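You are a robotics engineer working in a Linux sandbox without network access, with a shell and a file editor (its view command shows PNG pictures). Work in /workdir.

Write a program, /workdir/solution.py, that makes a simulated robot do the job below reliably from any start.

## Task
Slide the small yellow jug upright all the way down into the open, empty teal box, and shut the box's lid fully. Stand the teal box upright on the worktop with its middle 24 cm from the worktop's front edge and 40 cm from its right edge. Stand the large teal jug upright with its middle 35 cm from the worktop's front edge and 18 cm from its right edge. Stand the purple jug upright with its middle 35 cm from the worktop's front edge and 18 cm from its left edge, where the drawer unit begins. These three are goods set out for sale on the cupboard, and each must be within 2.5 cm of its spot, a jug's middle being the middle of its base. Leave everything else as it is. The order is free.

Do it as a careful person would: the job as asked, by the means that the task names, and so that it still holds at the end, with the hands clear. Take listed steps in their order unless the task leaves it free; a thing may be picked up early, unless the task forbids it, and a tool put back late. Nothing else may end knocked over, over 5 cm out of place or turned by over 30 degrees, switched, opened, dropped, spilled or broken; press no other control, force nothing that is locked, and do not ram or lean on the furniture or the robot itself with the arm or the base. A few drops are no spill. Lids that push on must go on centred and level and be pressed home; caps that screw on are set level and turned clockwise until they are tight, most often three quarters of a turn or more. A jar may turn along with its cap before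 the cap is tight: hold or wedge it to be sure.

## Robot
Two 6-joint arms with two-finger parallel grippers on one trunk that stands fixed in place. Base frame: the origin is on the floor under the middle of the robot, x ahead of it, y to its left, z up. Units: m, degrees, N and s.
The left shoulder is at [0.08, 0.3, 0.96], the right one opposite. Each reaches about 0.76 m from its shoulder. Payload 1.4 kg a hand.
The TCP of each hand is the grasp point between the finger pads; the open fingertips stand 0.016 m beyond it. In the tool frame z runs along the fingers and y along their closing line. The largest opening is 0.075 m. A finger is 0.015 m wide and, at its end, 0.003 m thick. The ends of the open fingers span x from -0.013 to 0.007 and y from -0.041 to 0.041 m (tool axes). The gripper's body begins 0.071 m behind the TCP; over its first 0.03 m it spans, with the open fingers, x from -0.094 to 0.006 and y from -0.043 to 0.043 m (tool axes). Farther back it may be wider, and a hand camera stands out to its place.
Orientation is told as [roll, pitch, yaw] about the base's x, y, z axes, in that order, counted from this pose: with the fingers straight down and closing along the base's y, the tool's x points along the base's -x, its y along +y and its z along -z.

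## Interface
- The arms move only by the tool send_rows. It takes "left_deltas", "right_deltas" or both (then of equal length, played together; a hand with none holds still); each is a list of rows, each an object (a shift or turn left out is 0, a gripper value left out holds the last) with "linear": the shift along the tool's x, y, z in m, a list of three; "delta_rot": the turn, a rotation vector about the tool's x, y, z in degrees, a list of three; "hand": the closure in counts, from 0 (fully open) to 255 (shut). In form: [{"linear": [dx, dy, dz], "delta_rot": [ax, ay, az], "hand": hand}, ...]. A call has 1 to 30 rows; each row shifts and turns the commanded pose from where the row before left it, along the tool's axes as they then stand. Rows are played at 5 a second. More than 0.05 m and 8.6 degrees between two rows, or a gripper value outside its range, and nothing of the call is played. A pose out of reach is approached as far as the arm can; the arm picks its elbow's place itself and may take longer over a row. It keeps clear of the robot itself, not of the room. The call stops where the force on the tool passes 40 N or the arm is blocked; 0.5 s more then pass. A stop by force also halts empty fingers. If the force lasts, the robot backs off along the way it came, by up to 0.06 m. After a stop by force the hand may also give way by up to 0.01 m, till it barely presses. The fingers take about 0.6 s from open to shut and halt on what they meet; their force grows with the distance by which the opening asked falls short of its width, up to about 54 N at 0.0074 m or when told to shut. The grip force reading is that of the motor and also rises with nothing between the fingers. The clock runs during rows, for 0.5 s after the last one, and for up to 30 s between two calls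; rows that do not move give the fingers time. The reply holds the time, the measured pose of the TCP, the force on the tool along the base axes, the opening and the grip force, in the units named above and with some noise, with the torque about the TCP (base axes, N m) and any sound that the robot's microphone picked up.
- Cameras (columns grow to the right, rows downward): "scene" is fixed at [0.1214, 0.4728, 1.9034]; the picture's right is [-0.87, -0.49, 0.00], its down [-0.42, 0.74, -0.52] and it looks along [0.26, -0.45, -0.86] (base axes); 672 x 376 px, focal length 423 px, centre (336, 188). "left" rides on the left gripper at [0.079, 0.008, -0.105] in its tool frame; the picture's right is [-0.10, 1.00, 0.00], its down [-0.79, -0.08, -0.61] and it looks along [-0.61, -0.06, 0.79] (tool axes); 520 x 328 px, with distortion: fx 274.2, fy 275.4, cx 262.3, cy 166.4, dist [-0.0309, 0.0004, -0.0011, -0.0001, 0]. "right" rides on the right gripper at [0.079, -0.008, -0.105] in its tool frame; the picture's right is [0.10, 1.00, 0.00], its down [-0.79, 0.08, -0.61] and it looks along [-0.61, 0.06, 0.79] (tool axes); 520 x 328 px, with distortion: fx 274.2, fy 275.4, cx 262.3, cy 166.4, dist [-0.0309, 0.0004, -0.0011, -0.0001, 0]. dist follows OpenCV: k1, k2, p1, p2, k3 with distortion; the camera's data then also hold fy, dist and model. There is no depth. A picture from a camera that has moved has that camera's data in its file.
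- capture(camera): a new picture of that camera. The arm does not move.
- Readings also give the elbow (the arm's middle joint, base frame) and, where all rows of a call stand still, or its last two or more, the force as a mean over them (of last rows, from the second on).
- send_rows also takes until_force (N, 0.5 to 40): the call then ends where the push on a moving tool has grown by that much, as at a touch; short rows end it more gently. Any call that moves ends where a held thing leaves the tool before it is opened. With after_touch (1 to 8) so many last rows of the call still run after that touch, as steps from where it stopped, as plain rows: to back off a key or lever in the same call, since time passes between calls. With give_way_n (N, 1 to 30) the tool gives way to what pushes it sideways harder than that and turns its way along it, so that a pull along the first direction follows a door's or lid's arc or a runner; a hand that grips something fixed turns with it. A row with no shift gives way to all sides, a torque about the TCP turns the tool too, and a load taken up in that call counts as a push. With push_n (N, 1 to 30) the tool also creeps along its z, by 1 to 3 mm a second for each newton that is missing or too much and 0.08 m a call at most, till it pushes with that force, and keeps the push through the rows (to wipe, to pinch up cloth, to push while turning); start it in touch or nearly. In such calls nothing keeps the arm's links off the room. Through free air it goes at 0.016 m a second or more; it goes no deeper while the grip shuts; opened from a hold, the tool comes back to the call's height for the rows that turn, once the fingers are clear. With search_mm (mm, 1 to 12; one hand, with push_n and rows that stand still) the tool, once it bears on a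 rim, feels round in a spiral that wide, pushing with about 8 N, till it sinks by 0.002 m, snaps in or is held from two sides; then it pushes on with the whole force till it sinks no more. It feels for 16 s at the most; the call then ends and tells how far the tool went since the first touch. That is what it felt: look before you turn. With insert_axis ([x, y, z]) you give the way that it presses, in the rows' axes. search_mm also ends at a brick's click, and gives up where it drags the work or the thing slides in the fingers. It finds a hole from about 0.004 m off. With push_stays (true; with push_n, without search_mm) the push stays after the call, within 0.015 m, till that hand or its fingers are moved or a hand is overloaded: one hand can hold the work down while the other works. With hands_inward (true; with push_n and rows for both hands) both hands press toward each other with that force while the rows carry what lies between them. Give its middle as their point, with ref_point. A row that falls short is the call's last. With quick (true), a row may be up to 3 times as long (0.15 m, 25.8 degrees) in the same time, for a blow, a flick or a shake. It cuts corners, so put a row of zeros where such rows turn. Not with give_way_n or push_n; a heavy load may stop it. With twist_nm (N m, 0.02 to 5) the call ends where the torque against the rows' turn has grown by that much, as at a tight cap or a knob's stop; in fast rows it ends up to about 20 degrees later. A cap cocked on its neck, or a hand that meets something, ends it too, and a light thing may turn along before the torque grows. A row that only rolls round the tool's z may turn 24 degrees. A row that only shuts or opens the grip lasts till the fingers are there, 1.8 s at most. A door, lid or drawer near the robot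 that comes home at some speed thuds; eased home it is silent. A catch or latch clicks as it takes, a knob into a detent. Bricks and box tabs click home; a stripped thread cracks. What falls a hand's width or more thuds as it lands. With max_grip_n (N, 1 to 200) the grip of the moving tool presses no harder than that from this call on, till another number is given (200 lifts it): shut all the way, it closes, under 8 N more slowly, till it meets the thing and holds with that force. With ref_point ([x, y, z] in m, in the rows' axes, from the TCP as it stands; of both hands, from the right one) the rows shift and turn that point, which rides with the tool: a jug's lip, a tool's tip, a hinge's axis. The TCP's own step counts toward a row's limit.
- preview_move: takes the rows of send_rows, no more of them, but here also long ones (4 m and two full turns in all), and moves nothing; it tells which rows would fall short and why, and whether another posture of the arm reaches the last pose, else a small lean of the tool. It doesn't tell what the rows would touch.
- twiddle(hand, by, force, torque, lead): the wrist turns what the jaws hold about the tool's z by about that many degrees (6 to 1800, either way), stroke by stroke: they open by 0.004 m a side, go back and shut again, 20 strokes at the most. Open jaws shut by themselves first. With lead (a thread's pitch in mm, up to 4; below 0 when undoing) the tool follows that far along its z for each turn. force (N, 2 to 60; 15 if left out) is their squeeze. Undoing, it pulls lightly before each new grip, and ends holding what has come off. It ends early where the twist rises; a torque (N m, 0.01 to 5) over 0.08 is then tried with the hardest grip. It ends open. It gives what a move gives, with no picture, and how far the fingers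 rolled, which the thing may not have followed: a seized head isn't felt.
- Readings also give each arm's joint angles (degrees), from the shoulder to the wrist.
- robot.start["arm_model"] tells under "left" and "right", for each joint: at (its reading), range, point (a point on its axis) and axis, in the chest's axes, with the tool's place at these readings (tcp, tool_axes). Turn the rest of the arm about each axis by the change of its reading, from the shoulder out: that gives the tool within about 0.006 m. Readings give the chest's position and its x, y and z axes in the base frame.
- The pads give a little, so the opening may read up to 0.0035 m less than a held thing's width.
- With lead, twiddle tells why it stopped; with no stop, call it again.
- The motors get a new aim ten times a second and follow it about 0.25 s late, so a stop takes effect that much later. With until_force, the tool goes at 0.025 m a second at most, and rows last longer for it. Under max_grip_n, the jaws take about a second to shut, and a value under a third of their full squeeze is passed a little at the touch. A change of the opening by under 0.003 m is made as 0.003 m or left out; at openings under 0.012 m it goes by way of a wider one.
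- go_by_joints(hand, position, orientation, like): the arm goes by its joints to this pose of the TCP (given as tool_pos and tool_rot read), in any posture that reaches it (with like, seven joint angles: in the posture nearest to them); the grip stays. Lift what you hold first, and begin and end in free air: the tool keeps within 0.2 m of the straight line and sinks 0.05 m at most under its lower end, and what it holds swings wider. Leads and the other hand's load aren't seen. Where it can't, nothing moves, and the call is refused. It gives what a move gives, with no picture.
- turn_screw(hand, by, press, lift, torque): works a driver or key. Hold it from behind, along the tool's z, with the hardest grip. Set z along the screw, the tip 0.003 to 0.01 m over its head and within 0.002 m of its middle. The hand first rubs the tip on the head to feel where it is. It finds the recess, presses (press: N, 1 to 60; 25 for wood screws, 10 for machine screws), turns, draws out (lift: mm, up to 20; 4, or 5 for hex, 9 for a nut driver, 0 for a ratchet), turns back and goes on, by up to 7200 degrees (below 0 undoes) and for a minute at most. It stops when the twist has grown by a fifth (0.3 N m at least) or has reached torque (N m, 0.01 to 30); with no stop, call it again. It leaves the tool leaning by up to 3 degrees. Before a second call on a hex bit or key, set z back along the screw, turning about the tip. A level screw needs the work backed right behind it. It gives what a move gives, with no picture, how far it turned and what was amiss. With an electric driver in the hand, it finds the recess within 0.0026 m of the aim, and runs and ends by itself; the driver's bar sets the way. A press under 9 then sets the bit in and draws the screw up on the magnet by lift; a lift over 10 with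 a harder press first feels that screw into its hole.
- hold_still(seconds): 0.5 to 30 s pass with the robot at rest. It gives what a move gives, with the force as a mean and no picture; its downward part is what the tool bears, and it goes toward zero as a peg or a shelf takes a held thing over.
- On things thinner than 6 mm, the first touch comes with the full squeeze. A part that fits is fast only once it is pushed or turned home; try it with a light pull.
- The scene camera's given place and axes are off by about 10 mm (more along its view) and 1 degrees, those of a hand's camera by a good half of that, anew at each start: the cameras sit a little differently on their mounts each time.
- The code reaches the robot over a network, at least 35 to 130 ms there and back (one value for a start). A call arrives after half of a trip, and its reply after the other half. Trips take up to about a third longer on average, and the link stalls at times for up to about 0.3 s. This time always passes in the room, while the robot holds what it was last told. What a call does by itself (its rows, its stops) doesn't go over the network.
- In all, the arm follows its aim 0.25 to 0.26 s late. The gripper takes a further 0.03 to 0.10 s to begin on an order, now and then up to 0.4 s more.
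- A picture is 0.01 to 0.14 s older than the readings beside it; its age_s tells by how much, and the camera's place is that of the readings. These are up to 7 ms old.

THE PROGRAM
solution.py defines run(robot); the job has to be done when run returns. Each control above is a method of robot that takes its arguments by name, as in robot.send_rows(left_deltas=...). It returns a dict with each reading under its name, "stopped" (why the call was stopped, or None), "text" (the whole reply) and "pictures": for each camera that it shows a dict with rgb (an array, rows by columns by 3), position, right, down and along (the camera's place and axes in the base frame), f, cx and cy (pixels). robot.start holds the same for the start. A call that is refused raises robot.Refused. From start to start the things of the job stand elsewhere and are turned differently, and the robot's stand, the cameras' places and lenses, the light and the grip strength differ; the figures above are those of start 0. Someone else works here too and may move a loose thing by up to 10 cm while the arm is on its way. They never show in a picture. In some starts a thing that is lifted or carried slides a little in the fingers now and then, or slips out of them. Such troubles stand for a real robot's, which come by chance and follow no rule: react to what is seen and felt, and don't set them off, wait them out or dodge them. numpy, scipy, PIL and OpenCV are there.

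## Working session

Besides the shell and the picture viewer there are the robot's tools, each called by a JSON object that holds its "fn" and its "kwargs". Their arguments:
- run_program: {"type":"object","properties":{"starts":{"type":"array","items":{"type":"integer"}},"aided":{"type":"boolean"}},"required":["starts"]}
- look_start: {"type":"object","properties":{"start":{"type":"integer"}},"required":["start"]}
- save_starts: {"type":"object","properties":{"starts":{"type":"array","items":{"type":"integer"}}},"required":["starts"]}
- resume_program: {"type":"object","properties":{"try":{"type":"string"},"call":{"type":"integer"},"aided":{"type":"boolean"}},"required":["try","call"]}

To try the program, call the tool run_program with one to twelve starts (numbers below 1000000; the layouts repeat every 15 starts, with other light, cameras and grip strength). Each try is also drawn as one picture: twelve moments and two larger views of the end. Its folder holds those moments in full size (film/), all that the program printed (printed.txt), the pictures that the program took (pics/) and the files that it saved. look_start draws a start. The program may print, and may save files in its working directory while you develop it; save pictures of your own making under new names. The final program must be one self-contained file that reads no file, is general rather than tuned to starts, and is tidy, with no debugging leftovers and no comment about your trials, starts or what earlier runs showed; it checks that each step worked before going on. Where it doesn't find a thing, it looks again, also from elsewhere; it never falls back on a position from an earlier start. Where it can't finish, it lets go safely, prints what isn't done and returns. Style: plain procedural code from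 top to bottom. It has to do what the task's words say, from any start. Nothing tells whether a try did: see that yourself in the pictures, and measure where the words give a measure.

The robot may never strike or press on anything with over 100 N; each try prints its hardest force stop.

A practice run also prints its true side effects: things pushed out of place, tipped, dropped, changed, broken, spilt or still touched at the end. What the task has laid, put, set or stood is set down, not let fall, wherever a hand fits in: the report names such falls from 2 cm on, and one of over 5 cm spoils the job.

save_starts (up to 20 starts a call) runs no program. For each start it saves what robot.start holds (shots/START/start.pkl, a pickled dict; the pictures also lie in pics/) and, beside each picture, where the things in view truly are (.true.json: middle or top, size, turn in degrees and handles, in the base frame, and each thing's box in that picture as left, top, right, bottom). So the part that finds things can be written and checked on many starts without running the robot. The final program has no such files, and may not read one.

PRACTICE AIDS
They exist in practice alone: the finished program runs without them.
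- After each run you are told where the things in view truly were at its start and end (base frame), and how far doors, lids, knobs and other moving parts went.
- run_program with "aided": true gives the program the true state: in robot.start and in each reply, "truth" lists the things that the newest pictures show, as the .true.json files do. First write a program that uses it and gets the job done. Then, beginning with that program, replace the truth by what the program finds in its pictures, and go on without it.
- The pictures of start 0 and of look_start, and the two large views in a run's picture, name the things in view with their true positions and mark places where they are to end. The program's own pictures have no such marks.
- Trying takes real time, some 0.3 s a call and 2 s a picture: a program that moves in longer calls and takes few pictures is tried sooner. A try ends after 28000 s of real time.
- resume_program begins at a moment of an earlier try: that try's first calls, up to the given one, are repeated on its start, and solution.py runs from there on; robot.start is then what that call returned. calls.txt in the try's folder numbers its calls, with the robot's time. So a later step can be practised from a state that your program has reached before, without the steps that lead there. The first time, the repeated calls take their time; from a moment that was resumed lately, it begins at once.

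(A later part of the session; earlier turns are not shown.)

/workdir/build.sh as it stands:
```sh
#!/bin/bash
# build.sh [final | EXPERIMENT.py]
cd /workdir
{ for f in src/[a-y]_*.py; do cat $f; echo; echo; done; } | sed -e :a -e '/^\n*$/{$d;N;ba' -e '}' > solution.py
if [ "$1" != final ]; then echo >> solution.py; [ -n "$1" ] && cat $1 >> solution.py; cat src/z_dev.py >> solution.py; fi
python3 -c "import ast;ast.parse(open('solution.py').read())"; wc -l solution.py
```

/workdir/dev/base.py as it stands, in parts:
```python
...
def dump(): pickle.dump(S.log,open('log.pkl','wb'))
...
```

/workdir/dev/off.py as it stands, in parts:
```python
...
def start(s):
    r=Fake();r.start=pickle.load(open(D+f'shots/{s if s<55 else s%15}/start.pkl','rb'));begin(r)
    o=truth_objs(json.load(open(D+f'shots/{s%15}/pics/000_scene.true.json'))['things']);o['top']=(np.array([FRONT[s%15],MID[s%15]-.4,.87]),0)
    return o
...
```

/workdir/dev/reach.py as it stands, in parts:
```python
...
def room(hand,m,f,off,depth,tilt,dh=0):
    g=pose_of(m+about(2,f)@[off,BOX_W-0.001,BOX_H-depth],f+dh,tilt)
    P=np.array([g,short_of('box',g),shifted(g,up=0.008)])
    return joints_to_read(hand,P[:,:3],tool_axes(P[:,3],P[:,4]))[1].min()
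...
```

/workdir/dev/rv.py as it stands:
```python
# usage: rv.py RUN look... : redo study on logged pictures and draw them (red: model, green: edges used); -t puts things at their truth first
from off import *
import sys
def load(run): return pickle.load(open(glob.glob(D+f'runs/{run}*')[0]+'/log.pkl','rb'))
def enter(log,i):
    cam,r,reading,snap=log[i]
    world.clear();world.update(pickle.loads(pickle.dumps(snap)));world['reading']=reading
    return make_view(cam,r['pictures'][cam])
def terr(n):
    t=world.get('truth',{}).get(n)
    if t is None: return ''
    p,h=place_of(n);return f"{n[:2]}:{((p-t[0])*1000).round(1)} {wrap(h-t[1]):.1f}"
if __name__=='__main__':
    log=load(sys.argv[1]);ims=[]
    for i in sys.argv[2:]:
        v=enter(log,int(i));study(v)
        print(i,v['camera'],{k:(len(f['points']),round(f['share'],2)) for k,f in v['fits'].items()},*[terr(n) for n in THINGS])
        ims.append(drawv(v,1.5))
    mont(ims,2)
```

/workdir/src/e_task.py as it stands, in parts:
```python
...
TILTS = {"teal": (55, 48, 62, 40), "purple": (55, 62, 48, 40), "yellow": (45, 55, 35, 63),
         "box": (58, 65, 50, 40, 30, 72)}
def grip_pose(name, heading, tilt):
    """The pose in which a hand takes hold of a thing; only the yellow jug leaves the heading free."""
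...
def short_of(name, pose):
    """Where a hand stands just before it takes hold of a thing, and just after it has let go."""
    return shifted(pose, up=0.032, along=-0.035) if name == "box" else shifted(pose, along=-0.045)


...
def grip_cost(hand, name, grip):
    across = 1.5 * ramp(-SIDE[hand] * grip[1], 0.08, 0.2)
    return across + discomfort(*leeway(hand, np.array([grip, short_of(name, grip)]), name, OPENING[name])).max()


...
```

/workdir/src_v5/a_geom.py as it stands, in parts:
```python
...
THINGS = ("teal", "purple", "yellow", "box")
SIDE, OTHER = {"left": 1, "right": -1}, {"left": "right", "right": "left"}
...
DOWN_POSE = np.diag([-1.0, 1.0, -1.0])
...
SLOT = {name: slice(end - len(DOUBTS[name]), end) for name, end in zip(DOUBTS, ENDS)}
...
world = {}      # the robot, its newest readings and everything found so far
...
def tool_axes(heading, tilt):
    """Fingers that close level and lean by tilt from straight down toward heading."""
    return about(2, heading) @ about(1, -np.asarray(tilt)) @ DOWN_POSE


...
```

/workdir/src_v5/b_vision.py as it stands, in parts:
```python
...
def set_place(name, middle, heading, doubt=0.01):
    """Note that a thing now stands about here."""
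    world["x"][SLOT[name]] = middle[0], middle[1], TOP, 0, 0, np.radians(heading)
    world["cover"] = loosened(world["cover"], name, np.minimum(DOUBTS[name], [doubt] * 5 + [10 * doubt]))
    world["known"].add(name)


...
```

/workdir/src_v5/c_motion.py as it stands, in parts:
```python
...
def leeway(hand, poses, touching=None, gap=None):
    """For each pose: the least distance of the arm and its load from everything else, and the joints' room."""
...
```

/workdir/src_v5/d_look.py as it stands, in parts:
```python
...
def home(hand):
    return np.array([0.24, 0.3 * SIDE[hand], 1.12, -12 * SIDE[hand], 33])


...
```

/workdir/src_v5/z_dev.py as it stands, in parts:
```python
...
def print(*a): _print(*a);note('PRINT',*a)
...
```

```bash
cd /workdir; for s in 209 242 284 286; do echo == $s; awk '/EXP far$/{f=1} f{print}' runs/028_start$s/log.txt | grep -E "g[012]\.[0-9]/[1-9]|EXP|PRINT|bo\(|thud" | awk '{n++; if ($0!~/ [lr]1 \(/) print}' | cut -c1-125 | head -16; done
```

```text
== 209
EXP far
  #152 t202 r3 (0.475,-0.073,1.057,-4.8,72.1) F0,1,3 g2.4/59  S-0.3,0.5,0.6,-0.8,-0.6,-0.7
  #153 t203 r4 (0.475,-0.074,1.058,-4.9,71.7) F1,1,0 g2.4/59  S-0.0,0.1,-0.3,0.1,-0.4,-1.0
  #157 t210 r17 (0.664,-0.026,1.062,5.4,71.1) F-9,-4,-6 g2.4/59  S-0.4,0.5,-2.9,-2.0,0.2,-1.9
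  #158 t211 r4 (0.674,-0.023,1.063,5.7,71.2) F-9,-4,-6 g2.4/59  S-0.3,0.7,-3.4,-1.7,0.4,-1.4
  #159 t213 r4 (0.675,-0.022,1.060,5.4,72.1) F7,3,4 g2.4/59  S-0.1,0.6,-0.7,1.1,-0.3,-0.4
LOOK 37 r te59/77 bo68/99 to75/99 | bo(0.714,-0.068,0.870,5,t0)
EXP far done te(0.767,-0.277,0.870,-180) pu(0.765,0.162,0.870,-180) bo(0.714,-0.068,0.870,6) to(0.415,-0.453,0.870,0)
  #176 t236 r3 (0.675,-0.020,1.056,5.1,72.2) F-9,-5,-1 g2.4/60  S-0.2,1.0,-0.2,0.1,-0.6,-0.4
  #177 t237 r4 (0.676,-0.020,1.057,5.2,71.7) F-7,-4,-1 g2.4/59  S-0.2,0.7,-1.1,1.0,-0.7,-0.8
  #181 t241 r7 (0.619,-0.009,1.060,6.1,71.0) F9,6,-1 g2.4/60  S0.4,-1.9,0.9,-1.7,0.5,-1.2
LOOK 41 r te57/74 bo69/90 to76/100 | bo(0.657,-0.055,0.870,6,t0)
  #199 t274 r21 (0.642,-0.025,1.071,21.1,79.7) F4,2,6 g0.0/0  thud S0.2,2.0,1.8,6.0,0.1,0.3
PRINT Done.
== 242
EXP far
  #149 t202 l3 (0.414,-0.082,1.056,1.5,72.0) F-1,1,1 g2.5/50  S0.1,0.5,0.5,-0.4,0.5,0.3
  #150 t203 l4 (0.414,-0.083,1.056,1.5,72.0) F-3,7,-4 g2.5/51  S0.1,0.2,-1.0,1.4,0.5,0.2
  #154 t209 l22 (0.515,-0.042,1.080,2.0,73.9) F0,1,0 g0.0/39 stopped in row 9 (left hand): the held thing left the tool; the 
EXP far done te(0.714,-0.279,0.870,-171) pu(0.712,0.172,0.870,-174) bo(0.558,-0.100,0.898,2) to(0.361,-0.453,0.870,0)
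PRINT Trouble: the box is not in the left hand.
LOOK 35 s te74/79 pu66/84 to94/98 | bo(0.558,-0.100,0.870,2,t0)
LOOK 36 l pu79/84 bo85/91 to49/92 | bo(0.508,-0.111,0.870,-3,t0)
  #174 t233 r3 (0.495,-0.056,1.049,-3.7,58.0) F-1,0,2 g2.5/51  S0.3,0.7,0.2,0.1,-0.3,0.4
  #179 t238 r10 (0.570,-0.004,1.054,7.7,56.4) F-13,-9,-10 g2.5/51  S0.2,0.1,-2.8,-1.2,0.9,-1.0
  #180 t240 r4 (0.584,-0.003,1.054,8.1,56.3) F-7,-4,-8 g2.5/51  S0.0,-0.3,-1.9,-1.7,1.0,-1.0
LOOK 40 r te75/82 bo55/90 to62/100 | bo(0.606,-0.047,0.870,9,t0)
  #197 t273 r21 (0.590,-0.021,1.070,23.7,79.7) F-2,-1,6 g0.0/0  thud S0.6,2.1,1.8,5.9,0.5,0.7
PRINT Done.
== 284
EXP far
  #151 t204 r3 (0.470,-0.073,1.056,-0.1,72.1) F-2,-1,1 g2.5/59  S0.1,0.7,0.3,-0.7,-0.0,-0.3
  #152 t205 r4 (0.469,-0.072,1.058,-0.3,71.6) F-2,-4,-2 g2.5/59  S0.1,0.3,-0.6,-0.0,-0.3,-0.8
  #156 t212 r17 (0.666,-0.027,1.062,5.4,71.1) F6,4,0 g2.5/59  S-0.2,-0.4,-1.2,-3.6,0.5,-1.7
  #158 t214 r4 (0.674,-0.026,1.060,5.9,71.6) F6,5,4 g2.5/59  S-0.1,0.2,0.4,0.0,-0.0,-0.1
LOOK 37 r te68/72 bo75/91 to73/101 | bo(0.712,-0.068,0.870,8,t0)
EXP far done te(0.765,-0.280,0.870,-180) pu(0.764,0.160,0.870,-177) bo(0.713,-0.070,0.870,7) to(0.413,-0.455,0.870,-0)
  #178 t239 r3 (0.674,-0.023,1.057,6.7,72.5) F3,2,1 g2.5/58  S-0.1,-0.2,0.3,1.2,-0.8,-0.0
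  #179 t241 r4 (0.671,-0.023,1.059,7.0,71.5) F-3,-1,-3 g2.5/59  S0.0,0.0,-1.2,1.8,-0.8,-0.4
  #183 t245 r6 (0.627,-0.004,1.058,2.4,72.5) F8,5,-1 g2.5/60  S0.5,-1.8,0.5,-1.8,0.8,-0.9
  #184 t246 r4 (0.617,-0.005,1.058,2.5,72.5) F7,4,-1 g2.5/59  S0.4,-1.8,0.4,-1.7,0.8,-0.8
LOOK 41 r te72/77 bo59/92 to74/101 | bo(0.653,-0.056,0.870,3,t0)
  #202 t280 r20 (0.640,-0.023,1.071,18.0,79.7) F3,1,6 g0.0/0  thud S0.2,1.9,1.9,6.0,-0.0,0.3
PRINT Done.
== 286
EXP far
  #156 t208 l3 (0.418,-0.071,1.055,0.5,72.0) F-1,-0,0 g2.4/56  S0.3,-0.3,0.6,-0.1,0.5,0.2
  #157 t209 l4 (0.417,-0.070,1.056,0.6,71.5) F-1,3,-3 g2.4/56  S0.3,-0.6,-0.4,0.4,0.5,0.7
  #161 t217 l24 (0.672,0.068,1.060,1.0,71.3) F-14,7,-9 g2.4/56  S0.6,-1.2,-0.5,-4.2,-0.1,-0.3
  #163 t219 l4 (0.679,0.065,1.055,1.0,71.8) F5,-3,2 g2.4/57  S0.2,-0.5,0.9,0.2,0.4,-0.2
LOOK 37 l te38/76 pu74/79 bo47/90 to66/102 | bo(0.715,0.014,0.870,1,t0)
EXP far done te(0.714,-0.229,0.870,-180) pu(0.712,0.223,0.870,-177) bo(0.715,0.014,0.870,1) to(0.362,-0.403,0.870,0)
  #180 t242 l3 (0.680,0.066,1.058,1.3,72.4) F-9,4,-1 g2.4/56  S0.4,0.2,0.5,-1.0,0.6,0.2
  #185 t248 l10 (0.573,0.054,1.062,1.8,71.8) F6,-3,0 g2.4/56  S-0.3,-1.8,0.8,-1.4,0.5,0.1
  #186 t249 l4 (0.569,0.050,1.061,2.3,72.0) F5,-1,-1 g2.4/56  S-0.4,-1.7,0.2,-0.7,1.0,-0.4
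LOOK 41 l te24/65 pu77/82 bo49/80 to63/100 | bo(0.606,0.005,0.870,3,t0)
  #203 t282 r21 (0.591,0.036,1.072,18.6,78.8) F1,-1,5 g0.0/0  thud S0.3,2.1,2.5,4.6,0.2,0.3
PRINT Done.
```

```bash
cd /workdir; ./build.sh; cd dev; export OMP_NUM_THREADS=1; A=""; B=""; for base in 100 1000 2000; do for k in 0 1; do for s in $(seq 0 14); do a="$s:$((base+k*15+s))"; if (( (k+s)%2 )); then A="$A $a"; else B="$B $a"; fi; done; done; done; (timeout 570 python sim.py $A > /tmp/r1.txt 2>&1 & timeout 570 python sim.py $B > /tmp/r2.txt 2>&1; wait); cat /tmp/r1.txt /tmp/r2.txt | wc -l; cat /tmp/r1.txt /tmp/r2.txt | grep -c SHOVE; cat /tmp/r1.txt /tmp/r2.txt | awk '$5+0>20{print $2,$3,$5}' | paste -sd'|'; grep -hv "Done\.$" /tmp/r1.txt /tmp/r2.txt | sed 's/(route [^)]*)//g; s/(noroute [^)]*)//g; s/  */ /g' | cut -c1-600
```

```text
1713 solution.py
90
90
5 105 49s|5 1005 49s|5 2005 51s|5 120 49s|5 1020 50s|5 2020 51s
```

```bash
cd /workdir/dev; export OMP_NUM_THREADS=1; cat > t2.py <<'E'
from off import *
o=start(0);world['cover']*=1e-6;world['reading']=dict(world['reading'])
for hand in SIDE:
    p=home(hand);M=tool_axes(*p[3:])@DOWN_POSE
    world['reading'][hand+'_tool_pos']=p[:3];world['reading'][hand+'_tool_rot']=np.degrees([np.arctan2(M[2,1],M[2,2]),-np.arcsin(M[2,0]),np.arctan2(M[1,0],M[0,0])])
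print([(s,*start(s)['teal'][0][:2].round(3).tolist()) for s in (0,5)],[(s,*start(s)['purple'][0][:2].round(3).tolist()) for s in (0,5)])
set_place('top',(0.315,-0.45),0,0.001)
for x in (0.39,0.41,0.43):
    set_place('teal',(x,-0.3),180,0.001)
    for t in (70,62,55,48,40,33,26):
        g=grip_pose('teal',0,t);gaps,room=leeway('right',np.array([g,short_of('teal',g)]),'teal',0.075)
        print(x,t,(gaps*1000).round(),room.round(),end=' | ')
    print()
E
python t2.py
```

```text
[(0, 0.418, -0.329), (5, 0.454, -0.402)] [(0, 0.484, 0.274), (5, 0.411, 0.19)]
0.39 70 [16. -9.] [ -1. -18.] | 0.39 62 [  9. -12.] [ 7. -6.] | 0.39 55 [-0. -7.] [13.  3.] | 0.39 48 [-8.  5.] [19. 12.] | 0.39 40 [-15.  23.] [27. 21.] | 0.39 33 [-16.  26.] [33. 29.] | 0.39 26 [-16.  24.] [39. 29.] | 
0.41 70 [21. 11.] [  0. -10.] | 0.41 62 [9. 8.] [8. 0.] | 0.41 55 [-0. 12.] [15.  9.] | 0.41 48 [-8. 23.] [21. 17.] | 0.41 40 [-15.  30.] [29. 26.] | 0.41 33 [-16.  26.] [36. 34.] | 0.41 26 [-16.  24.] [41. 31.] | 
0.43 70 [21. 29.] [ 2. -2.] | 0.43 62 [ 9. 28.] [10.  7.] | 0.43 55 [-0. 32.] [17. 15.] | 0.43 48 [-8. 37.] [24. 22.] | 0.43 40 [-15.  30.] [32. 31.] | 0.43 33 [-16.  26.] [39. 38.] | 0.43 26 [-16.  24.] [42. 32.] | 
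```

```bash
cd /workdir/dev; export OMP_NUM_THREADS=1; cat > marg.py <<'E'
# apply the arm errors estimated in real runs to each layout and see whether the first moves can be planned
from rv import *
import sys
if not os.path.exists('errs.pkl'):
    X=[]
    for d in sorted(glob.glob(D+'runs/02[0-6]_*')+glob.glob(D+'runs/019_*')):
        try: log=pickle.load(open(d+'/log.pkl','rb'))
        except Exception: continue
        if len(log)>30: X+= [log[9][3]['x'].copy(),log[-1][3]['x'].copy()]
    pickle.dump(X,open('errs.pkl','wb'))
X=pickle.load(open('errs.pkl','rb'));print(len(X),'sd right',np.degrees(np.std([x[SLOT['right']][:6] for x in X],0)).round(1))
for s in range(15):
    o=start(s);world['reading']=dict(world['reading']);out=[]
    for hand in SIDE:
        p=home(hand);M=tool_axes(*p[3:])@DOWN_POSE
        world['reading'][hand+'_tool_pos']=p[:3];world['reading'][hand+'_tool_rot']=np.degrees([np.arctan2(M[2,1],M[2,2]),-np.arcsin(M[2,0]),np.arctan2(M[1,0],M[0,0])])
    for n,hand in (('teal','right'),('purple','left')):
        ok=[]
        for x in X:
            world['x']=x.copy()
            for k in THINGS+('top',): set_place(k,*o[k],0.001)
            if n=='purple': world['known']-={'box','yellow'}
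            ok.append([grip_cost(hand,n,grip_pose(n,0,t))<np.inf for t in TILTS[n]])
        ok=np.array(ok);out.append(f"{n} any {ok.any(1).mean():.2f} {dict(zip(TILTS[n],ok.mean(0).round(2).tolist()))}")
    print(s,*out)
E
python marg.py
```

```text
128 sd right [0.3 0.3 0.3 1.2 1.3 1.9]
0 teal any 0.77 {55: 0.0, 48: 0.0, 62: 0.77, 40: 0.0} purple any 1.00 {55: 0.77, 62: 1.0, 48: 0.0, 40: 0.0}
1 teal any 0.99 {55: 0.0, 48: 0.0, 62: 0.99, 40: 0.0} purple any 1.00 {55: 0.7, 62: 1.0, 48: 0.0, 40: 0.0}
2 teal any 0.99 {55: 0.0, 48: 0.0, 62: 0.99, 40: 0.0} purple any 1.00 {55: 0.73, 62: 1.0, 48: 0.0, 40: 0.0}
3 teal any 0.99 {55: 0.0, 48: 0.0, 62: 0.99, 40: 0.0} purple any 1.00 {55: 0.77, 62: 1.0, 48: 0.0, 40: 0.0}
4 teal any 0.99 {55: 0.0, 48: 0.0, 62: 0.99, 40: 0.0} purple any 1.00 {55: 0.77, 62: 1.0, 48: 0.0, 40: 0.0}
5 teal any 0.99 {55: 0.0, 48: 0.0, 62: 0.99, 40: 0.0} purple any 1.00 {55: 0.85, 62: 1.0, 48: 0.0, 40: 0.0}
6 teal any 0.99 {55: 0.0, 48: 0.0, 62: 0.99, 40: 0.0} purple any 1.00 {55: 0.77, 62: 1.0, 48: 0.0, 40: 0.0}
7 teal any 0.99 {55: 0.0, 48: 0.0, 62: 0.99, 40: 0.0} purple any 1.00 {55: 0.77, 62: 1.0, 48: 0.0, 40: 0.0}
8 teal any 0.99 {55: 0.0, 48: 0.0, 62: 0.99, 40: 0.0} purple any 1.00 {55: 0.73, 62: 1.0, 48: 0.0, 40: 0.0}
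9 teal any 0.99 {55: 0.0, 48: 0.0, 62: 0.99, 40: 0.0} purple any 1.00 {55: 0.77, 62: 1.0, 48: 0.0, 40: 0.0}
10 teal any 0.99 {55: 0.0, 48: 0.0, 62: 0.99, 40: 0.0} purple any 1.00 {55: 0.75, 62: 1.0, 48: 0.0, 40: 0.0}
11 teal any 0.99 {55: 0.0, 48: 0.0, 62: 0.99, 40: 0.0} purple any 1.00 {55: 0.81, 62: 1.0, 48: 0.0, 40: 0.0}
12 teal any 0.99 {55: 0.0, 48: 0.0, 62: 0.99, 40: 0.0} purple any 1.00 {55: 0.7, 62: 1.0, 48: 0.0, 40: 0.0}
13 teal any 0.99 {55: 0.0, 48: 0.0, 62: 0.99, 40: 0.0} purple any 1.00 {55: 0.77, 62: 1.0, 48: 0.0, 40: 0.0}
14 teal any 0.99 {55: 0.0, 48: 0.0, 62: 0.99, 40: 0.0} purple any 1.00 {55: 0.74, 62: 1.0, 48: 0.0, 40: 0.0}
```

```bash
cd /workdir && ls && cat build.sh && wc -l src/*.py && cat src/a_geom.py
```

```text
build.sh
dev
exp
m0.png
m12.png
m6.png
pics
runs
shots
solution.py
src
src_old
src_v1
src_v2
src_v3
src_v4
src_v5
start0
tab.py
z.png
z1.png
#!/bin/bash
# build.sh [final | EXPERIMENT.py]
cd /workdir
{ for f in src/[a-y]_*.py; do cat $f; echo; echo; done; } | sed -e :a -e '/^\n*$/{$d;N;ba' -e '}' > solution.py
if [ "$1" != final ]; then echo >> solution.py; [ -n "$1" ] && cat $1 >> solution.py; cat src/z_dev.py >> solution.py; fi
python3 -c "import ast;ast.parse(open('solution.py').read())"; wc -l solution.py
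  227 src/a_geom.py
  556 src/b_vision.py
  255 src/c_motion.py
   83 src/d_look.py
  508 src/e_task.py
   75 src/z_dev.py
 1704 total
"""Pack the yellow jug into its box and set the box and the two larger jugs out on their spots."""
import cv2
import numpy as np

# ---------------------------------------------------------------- the job and its sizes (m)
TOP = 0.87                                  # height of the worktop
DEPTH, WIDTH = 0.57, 0.80                   # its size
SPOTS = {"teal": (0.35, 0.18), "box": (0.24, 0.40), "purple": (0.35, WIDTH - 0.18)}  # from the front and right edges
NEAR_ENOUGH, ALLOWED = 0.014, 0.025
JUGS = {"yellow": (0.045, 0.150, 0.032),    # radius of the base, height, radius of the lid
        "purple": (0.051, 0.175, 0.036),
        "teal": (0.057, 0.205, 0.0395)}
BOX_L, BOX_W, BOX_H = 0.0735, 0.0525, 0.19  # half length, half width, height of the walls
HINGE = np.array([0.0, -0.052, 0.193])      # in the box's frame, along its x
LID, FLAP = 0.102, 0.019
LID_OPEN, AJAR = 134.0, 2.0                 # angles of the lid
THINGS = ("teal", "purple", "yellow", "box")
SIDE, OTHER = {"left": 1, "right": -1}, {"left": "right", "right": "left"}
UP = np.array([0.0, 0.0, 1.0])
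DOWN_POSE = np.diag([-1.0, 1.0, -1.0])

# The arm: shoulder offset, upper arm, forearm, wrist link, and the TCP seen from the wrist's centre.
SHOULDER, UPPER, FORE, WRIST = 0.02, 0.264, 0.2523, 0.074
WRIST_TO_TCP = np.array([0.044, 0.0, 0.1668])
JOINTS_LOW, JOINTS_HIGH = np.array([-100, -60, 8, -74, -88, -118]), np.array([100, 110, 150, 101.8, 88, 118])

# What is estimated from the pictures, with the doubt about each figure at the start:
# the scene camera's error (turn, shift); each arm's errors (joints, camera turn and shift, shoulder shift and
# lean, finger shift); the joints' play in the newest picture; each thing's pose (x, y, z, two leans, heading).
PLAY = np.radians([0.25, 0.2, 0.2, 0.3, 0.3, 0.4])
ARM_DOUBT = np.r_[np.radians([0.7, 0.8, 1.0, 2.5, 2.5, 2.5, 0.6, 0.6, 0.6]), [0.005] * 3, [0.005] * 3,
                  np.radians([0.4, 0.5]), [0.002] * 3]
ANYWHERE = np.array([0.1, 0.1, 0.0002, 0.001, 0.001, 0.5])
DOUBTS = {"scene": np.r_[np.radians([0.6, 0.6, 0.6]), 0.01, 0.01, 0.012], "left": ARM_DOUBT, "right": ARM_DOUBT,
          "play": PLAY, "top": ANYWHERE * [1, 1, 1, 1, 1, 0.004], **{name: ANYWHERE for name in THINGS}}
ENDS = np.cumsum([len(doubt) for doubt in DOUBTS.values()])
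SLOT = {name: slice(end - len(DOUBTS[name]), end) for name, end in zip(DOUBTS, ENDS)}

LABELS = {"teal": "teal jug", "purple": "purple jug", "yellow": "yellow jug", "box": "box"}

world = {}      # the robot, its newest readings and everything found so far


class Trouble(Exception):
    """A step did not work."""


class Lost(Trouble):
    """A thing is not where it was expected, and has to be sought."""


# ---------------------------------------------------------------- geometry
def turn(vector):
    """Rotation matrix of a rotation vector in radians."""
    return cv2.Rodrigues(np.asarray(vector, float))[0]


def turn_vector(matrix):
    return cv2.Rodrigues(np.ascontiguousarray(matrix))[0].ravel()


def about(axis, degrees):
    """Rotation matrices about the x, y or z axis (0, 1, 2), for one angle or an array of them."""
    angle = np.radians(degrees)
    i, j = (axis + 1) % 3, (axis + 2) % 3
    matrix = np.zeros(np.shape(angle) + (3, 3))
    matrix[..., axis, axis] = 1
    matrix[..., i, i] = matrix[..., j, j] = np.cos(angle)
    matrix[..., j, i], matrix[..., i, j] = np.sin(angle), -np.sin(angle)
    return matrix


def tool_axes(heading, tilt):
    """Fingers that close level and lean by tilt from straight down toward heading."""
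    return about(2, heading) @ about(1, -np.asarray(tilt)) @ DOWN_POSE


def direction(heading):
    return about(2, heading)[..., 0]


def heading_of(vector):
    return np.degrees(np.arctan2(vector[..., 1], vector[..., 0]))


def wrap(degrees):
    return (degrees + 180) % 360 - 180


def ramp(value, zero, one):
    return np.clip((value - zero) / (one - zero), 0, 1)


# ---------------------------------------------------------------- the arms
def joints_for(hand, point, axes):
    """Joint angles (degrees) that put the TCP at these poses; out of reach, the elbow's angle falls below 0."""
    wrist = point - axes @ WRIST_TO_TCP - world["shoulder"][hand]
    swing = heading_of(wrist)
    local = about(2, -swing) @ axes
    pitch = np.arctan2(local[..., 0, 2], -local[..., 2, 2])
    out = np.hypot(wrist[..., 0], wrist[..., 1]) - SHOULDER - WRIST * np.sin(pitch)
    up = wrist[..., 2] + WRIST * np.cos(pitch)
    cosine = (out ** 2 + up ** 2 - UPPER ** 2 - FORE ** 2) / (2 * UPPER * FORE)
    bend = np.arccos(np.clip(cosine, -1, 1)) - 3 * np.clip(cosine - 1, 0, 0.3)
    lean = np.arctan2(out, up) - np.arctan2(FORE * np.sin(bend), UPPER + FORE * np.cos(bend))
    return np.degrees(np.stack([np.radians(swing), lean, bend, np.pi - pitch - lean - bend,
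                                -np.arcsin(np.clip(local[..., 1, 2], -1, 1)),
                                np.arctan2(local[..., 1, 0], local[..., 1, 1])], -1))


def arm_at(hand, q):
    """TCP, tool axes and the corners of the arm (shoulder, elbow, wrist, hand) for these joint angles."""
    corners = [world["shoulder"][hand] + SHOULDER * direction(q[..., 0])]
    for count, length in ((2, UPPER), (3, FORE), (4, WRIST)):
        link = about(2, q[..., 0]) @ about(1, q[..., 1:count].sum(-1))
        corners.append(corners[-1] + length * link[..., 2])
    axes = link @ about(0, q[..., 4]) @ about(2, q[..., 5])
    return corners[-1] + axes @ WRIST_TO_TCP, axes, np.stack(corners, -2)


def read_pose(hand):
    roll, pitch, yaw = world["reading"][hand + "_tool_rot"]
    return np.array(world["reading"][hand + "_tool_pos"]), about(2, yaw) @ about(1, pitch) @ about(0, roll) @ DOWN_POSE


def true_pose(hand, q, error):
    """Where a hand with these errors truly is when its joints read q."""
    point, axes, _ = arm_at(hand, q + np.degrees(error[:6]))
    lean, shoulder = turn([*error[15:17], 0]), world["shoulder"][hand]
    return shoulder + error[12:15] + lean @ (point - shoulder + axes @ error[17:]), lean @ axes


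def joints_to_read(hand, point, axes):
    """The joint readings at which a hand truly has these poses, and the least room left to a joint's end."""
    error, shoulder = world["x"][SLOT[hand]], world["shoulder"][hand]
    lean = turn([*error[15:17], 0])
    q = joints_for(hand, shoulder + (point - axes @ error[17:] - shoulder - error[12:15]) @ lean, lean.T @ axes)
    q = q - np.degrees(error[:6])
    return q, np.minimum(q - JOINTS_LOW, JOINTS_HIGH - q).min(-1)


def hand_pose(hand):
    return true_pose(hand, joints_for(hand, *read_pose(hand)), world["x"][SLOT[hand]])


def finger_gap(hand):
    return world["reading"][hand + "_finger_gap"]


def hand_hulls(gap):
    """Point sets, in the tool's frame, whose convex hulls make up the fingers and the gripper's body."""
    finger = np.vstack([lattice([-0.008, 0.007], [0, 0.004], [0.017]), lattice([-0.04, 0.009], [0, 0.028], [-0.064])])
    finger = finger + [0, gap / 2, 0]
    return [finger, finger * [1, -1, 1], lattice([-0.08, 0.009], [-0.055, 0.055], [-0.066, -0.095])]


# ---------------------------------------------------------------- shapes of the things
def place_of(name):
    """Middle of a thing's base, and its heading: that of a jug's handle or the box's long side."""
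    state = world["x"][SLOT[name]]
    return state[:3].copy(), wrap(np.degrees(state[5]))


def others(*names):
    return [name for name in THINGS if name in world["known"] and name not in names]


def axes_of(name, x=None):
    state = (world["x"] if x is None else x)[SLOT[name]]
    return turn([*state[3:5], 0]) @ about(2, np.degrees(state[5]))


def jug_radius(name, z):
    radius, height, _ = JUGS[name]
    return radius * np.interp(z / height, [0, 0.32, 0.7, 0.74, 0.79, 0.834], [0.962, 0.962, 0.797, 0.76, 0.68, 0.63])


def handle_line(name, count=16):
    """Points along the middle of a jug's handle, in the jug's frame."""
    radius, height, _ = JUGS[name]
    steps = np.linspace(0, 1, count)
    knots = [0, 0.15, 0.27, 0.57, 1]
    out = np.interp(steps, knots, [0.75 * radius, radius + 0.006, radius + 0.018, radius + 0.026, radius + 0.018])
    return np.stack([out, 0 * out, height * np.interp(steps, knots, [0.872, 0.872, 0.815, 0.62, 0.355])], 1)


def lid_axes(angle):
    """Axes of the box's lid in the box's frame: along the hinge, away from it, and out of its outer face."""
    return about(0, angle)


def lattice(*ranges):
    return np.stack(np.meshgrid(*ranges, indexing="ij"), -1).reshape(-1, len(ranges)).astype(float)


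def hulls(name):
    """Point sets, in the thing's frame, whose convex hulls make up its shape."""
    if name == "box":
        lid = lattice([-BOX_L, BOX_L], [0, LID], [0, -0.4 * FLAP]) @ lid_axes(world["lid"]).T + HINGE
        return [lattice([-BOX_L, BOX_L], [-BOX_W, BOX_W], [0, BOX_H]), lid]
    radius, height, lid = JUGS[name]
    ring = direction(np.arange(0, 360, 30))
    return [np.vstack([ring * radius, ring * radius + 0.3 * height * UP, ring * lid + (height + 0.003) * UP])]


def distance_to(name, points):
    """Distance of points from a thing's surface."""
    middle, heading = place_of(name)
    local = (points - middle) @ about(2, heading)

    def to_block(p, centre, half):
        gap = np.abs(p - centre) - half
        return np.linalg.norm(np.maximum(gap, 0), axis=-1) + np.minimum(gap.max(-1), 0)

    if name == "box":
        on_lid = (local - HINGE) @ lid_axes(world["lid"])
        return np.minimum.reduce([to_block(local, BOX_H / 2 * UP, [BOX_L, BOX_W, BOX_H / 2]),
                                  to_block(on_lid, [0, LID / 2, 0], [BOX_L, LID / 2, 0.001]),
                                  to_block(on_lid, [0, LID, -FLAP / 2], [BOX_L, 0.001, FLAP / 2])])
    radius, height, lid = JUGS[name]
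    side = np.hypot(local[..., 0], local[..., 1]) - np.maximum(jug_radius(name, local[..., 2]) + 0.002, lid)
    above = local[..., 2] - height - 0.003
    body = np.hypot(np.maximum(side, 0), np.maximum(above, 0)) + np.minimum(np.maximum(side, above), 0)
    handle = to_block(local, [radius + 0.006, 0, 0.63 * height], [0.02, 0, 0.25 * height]) - 0.006
    return np.minimum(body, handle)
```

```bash
cd /workdir && cat dev/marg.py && cat dev/sim.py | head -150
```

```text
# apply the arm errors estimated in real runs to each layout and see whether the first moves can be planned
from rv import *
import sys
if not os.path.exists('errs.pkl'):
    X=[]
    for d in sorted(glob.glob(D+'runs/02[0-6]_*')+glob.glob(D+'runs/019_*')):
        try: log=pickle.load(open(d+'/log.pkl','rb'))
        except Exception: continue
        if len(log)>30: X+= [log[9][3]['x'].copy(),log[-1][3]['x'].copy()]
    pickle.dump(X,open('errs.pkl','wb'))
X=pickle.load(open('errs.pkl','rb'));print(len(X),'sd right',np.degrees(np.std([x[SLOT['right']][:6] for x in X],0)).round(1))
for s in range(15):
    o=start(s);world['reading']=dict(world['reading']);out=[]
    for hand in SIDE:
        p=home(hand);M=tool_axes(*p[3:])@DOWN_POSE
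        world['reading'][hand+'_tool_pos']=p[:3];world['reading'][hand+'_tool_rot']=np.degrees([np.arctan2(M[2,1],M[2,2]),-np.arcsin(M[2,0]),np.arctan2(M[1,0],M[0,0])])
    for n,hand in (('teal','right'),('purple','left')):
        ok=[]
        for x in X:
            world['x']=x.copy()
            for k in THINGS+('top',): set_place(k,*o[k],0.001)
            if n=='purple': world['known']-={'box','yellow'}
            ok.append([grip_cost(hand,n,grip_pose(n,0,t))<np.inf for t in TILTS[n]])
        ok=np.array(ok);out.append(f"{n} any {ok.any(1).mean():.2f} {dict(zip(TILTS[n],ok.mean(0).round(2).tolist()))}")
    print(s,*out)
# kinematic dry run of the task logic with perfect sight: sim.py LAYOUT[:seed]...
from off import *
import sys
_route=route
def simulate(s,seed=None,*to):
    o=start(s);rng=np.random.default_rng(seed or 0)
    class R: Refused=KeyError
    world['robot']=R;world['reading']=dict(world['reading']);world['cover']*=1e-6
    for n in THINGS+('top',): set_place(n,*o[n],0.001)
    out=[];T=[0];G=run.__globals__
    def put(hand,p):
        A=tool_axes(*p[3:]);M=A@DOWN_POSE
        world['reading'][hand+'_tool_pos']=p[:3];world['reading'][hand+'_tool_rot']=np.degrees([np.arctan2(M[2,1],M[2,2]),-np.arcsin(M[2,0]),np.arctan2(M[1,0],M[0,0])])
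        world['command'][hand]=read_pose(hand);follow_loads()
    def drive(hand,path,speed=0.15,ahead=None,**k):
        P=np.array([pose_now(hand),*path]);T[0]+=0.9+np.linalg.norm(np.diff(P,axis=0)*POSE_SCALE,axis=1).sum()/speed
        room=filled(hand,(P[:-1]+np.linspace(0,1,8)[:,None,None]*np.diff(P,axis=0)).reshape(-1,5),0.05)[2].min()
        if room<1.5: out.append(f'!room{room:.0f}@{sys._getframe(1).f_code.co_name}')
        put(hand,P[-1]);return True
    def route(hand,a,b,level=False,gap=None):
        t=time.time();p=_route(hand,a,b,level,gap)
        if p is None: out.append(f'(noroute {time.time()-t:.0f}s)')
        else:
            P=np.array([a,*p]);g=leeway(hand,(P[:-1]+np.linspace(0,1,30)[:,None,None]*np.diff(P,axis=0)).reshape(-1,5),gap=gap)[0].min()
            if g<0.007 or len(p)>2: out.append(f'(route {len(p)} g{g*1000:.0f})')
        return p
    def set_fingers(hand,gap,force=200):
        if gap==0 and force<200: L=sys._getframe(1).f_locals;out.append(f"\n   lid {hand} h{L['heading']} t{L['tilt']} c{L['cost']:.1f}")
        if gap==0 and force==200:
            n=min(others(),key=lambda n:np.linalg.norm(grip_pose(n,*pose_now(hand)[3:])[:3]-pose_now(hand)[:3]));gap=np.mean(HELD_GAP[n])
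            p=pose_now(hand);out.append(f'\n   {hand[0]}:{n} h{p[3]:.0f} t{p[4]:.0f}')
        world['reading'][hand+'_finger_gap']=gap;return gap
    shove=[THINGS[seed//1000]] if seed else []
    def shove_now(n):
        m,h=place_of(n);f,r,_=place_of('top')[0]
        if to: set_place(n,(to[0]/1000,to[1]/1000),to[2],0.001);out.append(f'\n   SHOVE {n} to {to}');return
        for _ in range(100):
            q=m+rng.uniform(0.05,0.1)*direction(rng.uniform(0,360));hh=h+rng.uniform(-15,15);P,S=thing_balls(n)
            if f+0.075<q[0]<f+0.42 and r+0.06<q[1]<r+0.74 and min((distance_to(k,q+P@about(2,hh).T)-S).min() for k in others(n))>0.015:
                set_place(n,q,hh,0.001);out.append(f'\n   SHOVE {n} {(q-m)[:2].round(2)}');return
    def look(*c,at=None):
        if shove and sys._getframe(1).f_code.co_name=='look_before' and sys._getframe(1).f_locals['name']==shove[0]: shove_now(shove.pop())
        world['views']=[0];return set(world['known'])
    _let=_let_go
    def let_go(hand,name):
        _let(hand,name);m,h=place_of(name);out.append(f'->({m[0]:.3f},{m[1]:.3f},{h:.0f}) hand h{pose_now(hand)[3]:.0f}')
    def plan_packing():
        p=_plan_packing()
        return p
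    def survey():
        for h in SIDE: put(h,home(h))
    G.update(in_reach=lambda h,p:True,drive=drive,route=route,set_fingers=set_fingers,look=look,survey=survey,relax=lambda h:None,find_lid=lambda v:True,shows_slit=lambda v:False,shows_jug_in_box=lambda v:True,let_go=let_go,begin=lambda r:None,plan_packing=plan_packing,print=lambda *a:out.append('\n   '+' '.join(map(str,a)).replace('np.float64','')))
    t=time.time();run(R);del G['print'];G['begin']=_begin
    print(f'== {s} {seed} cpu {time.time()-t:.0f}s robot {T[0]:.0f}s',' '.join(out).replace('\n  ',' |'),flush=True)
_let_go=let_go;_begin=begin;_plan_packing=plan_packing
for a in sys.argv[1:]: simulate(*map(int,a.split(':')))
```

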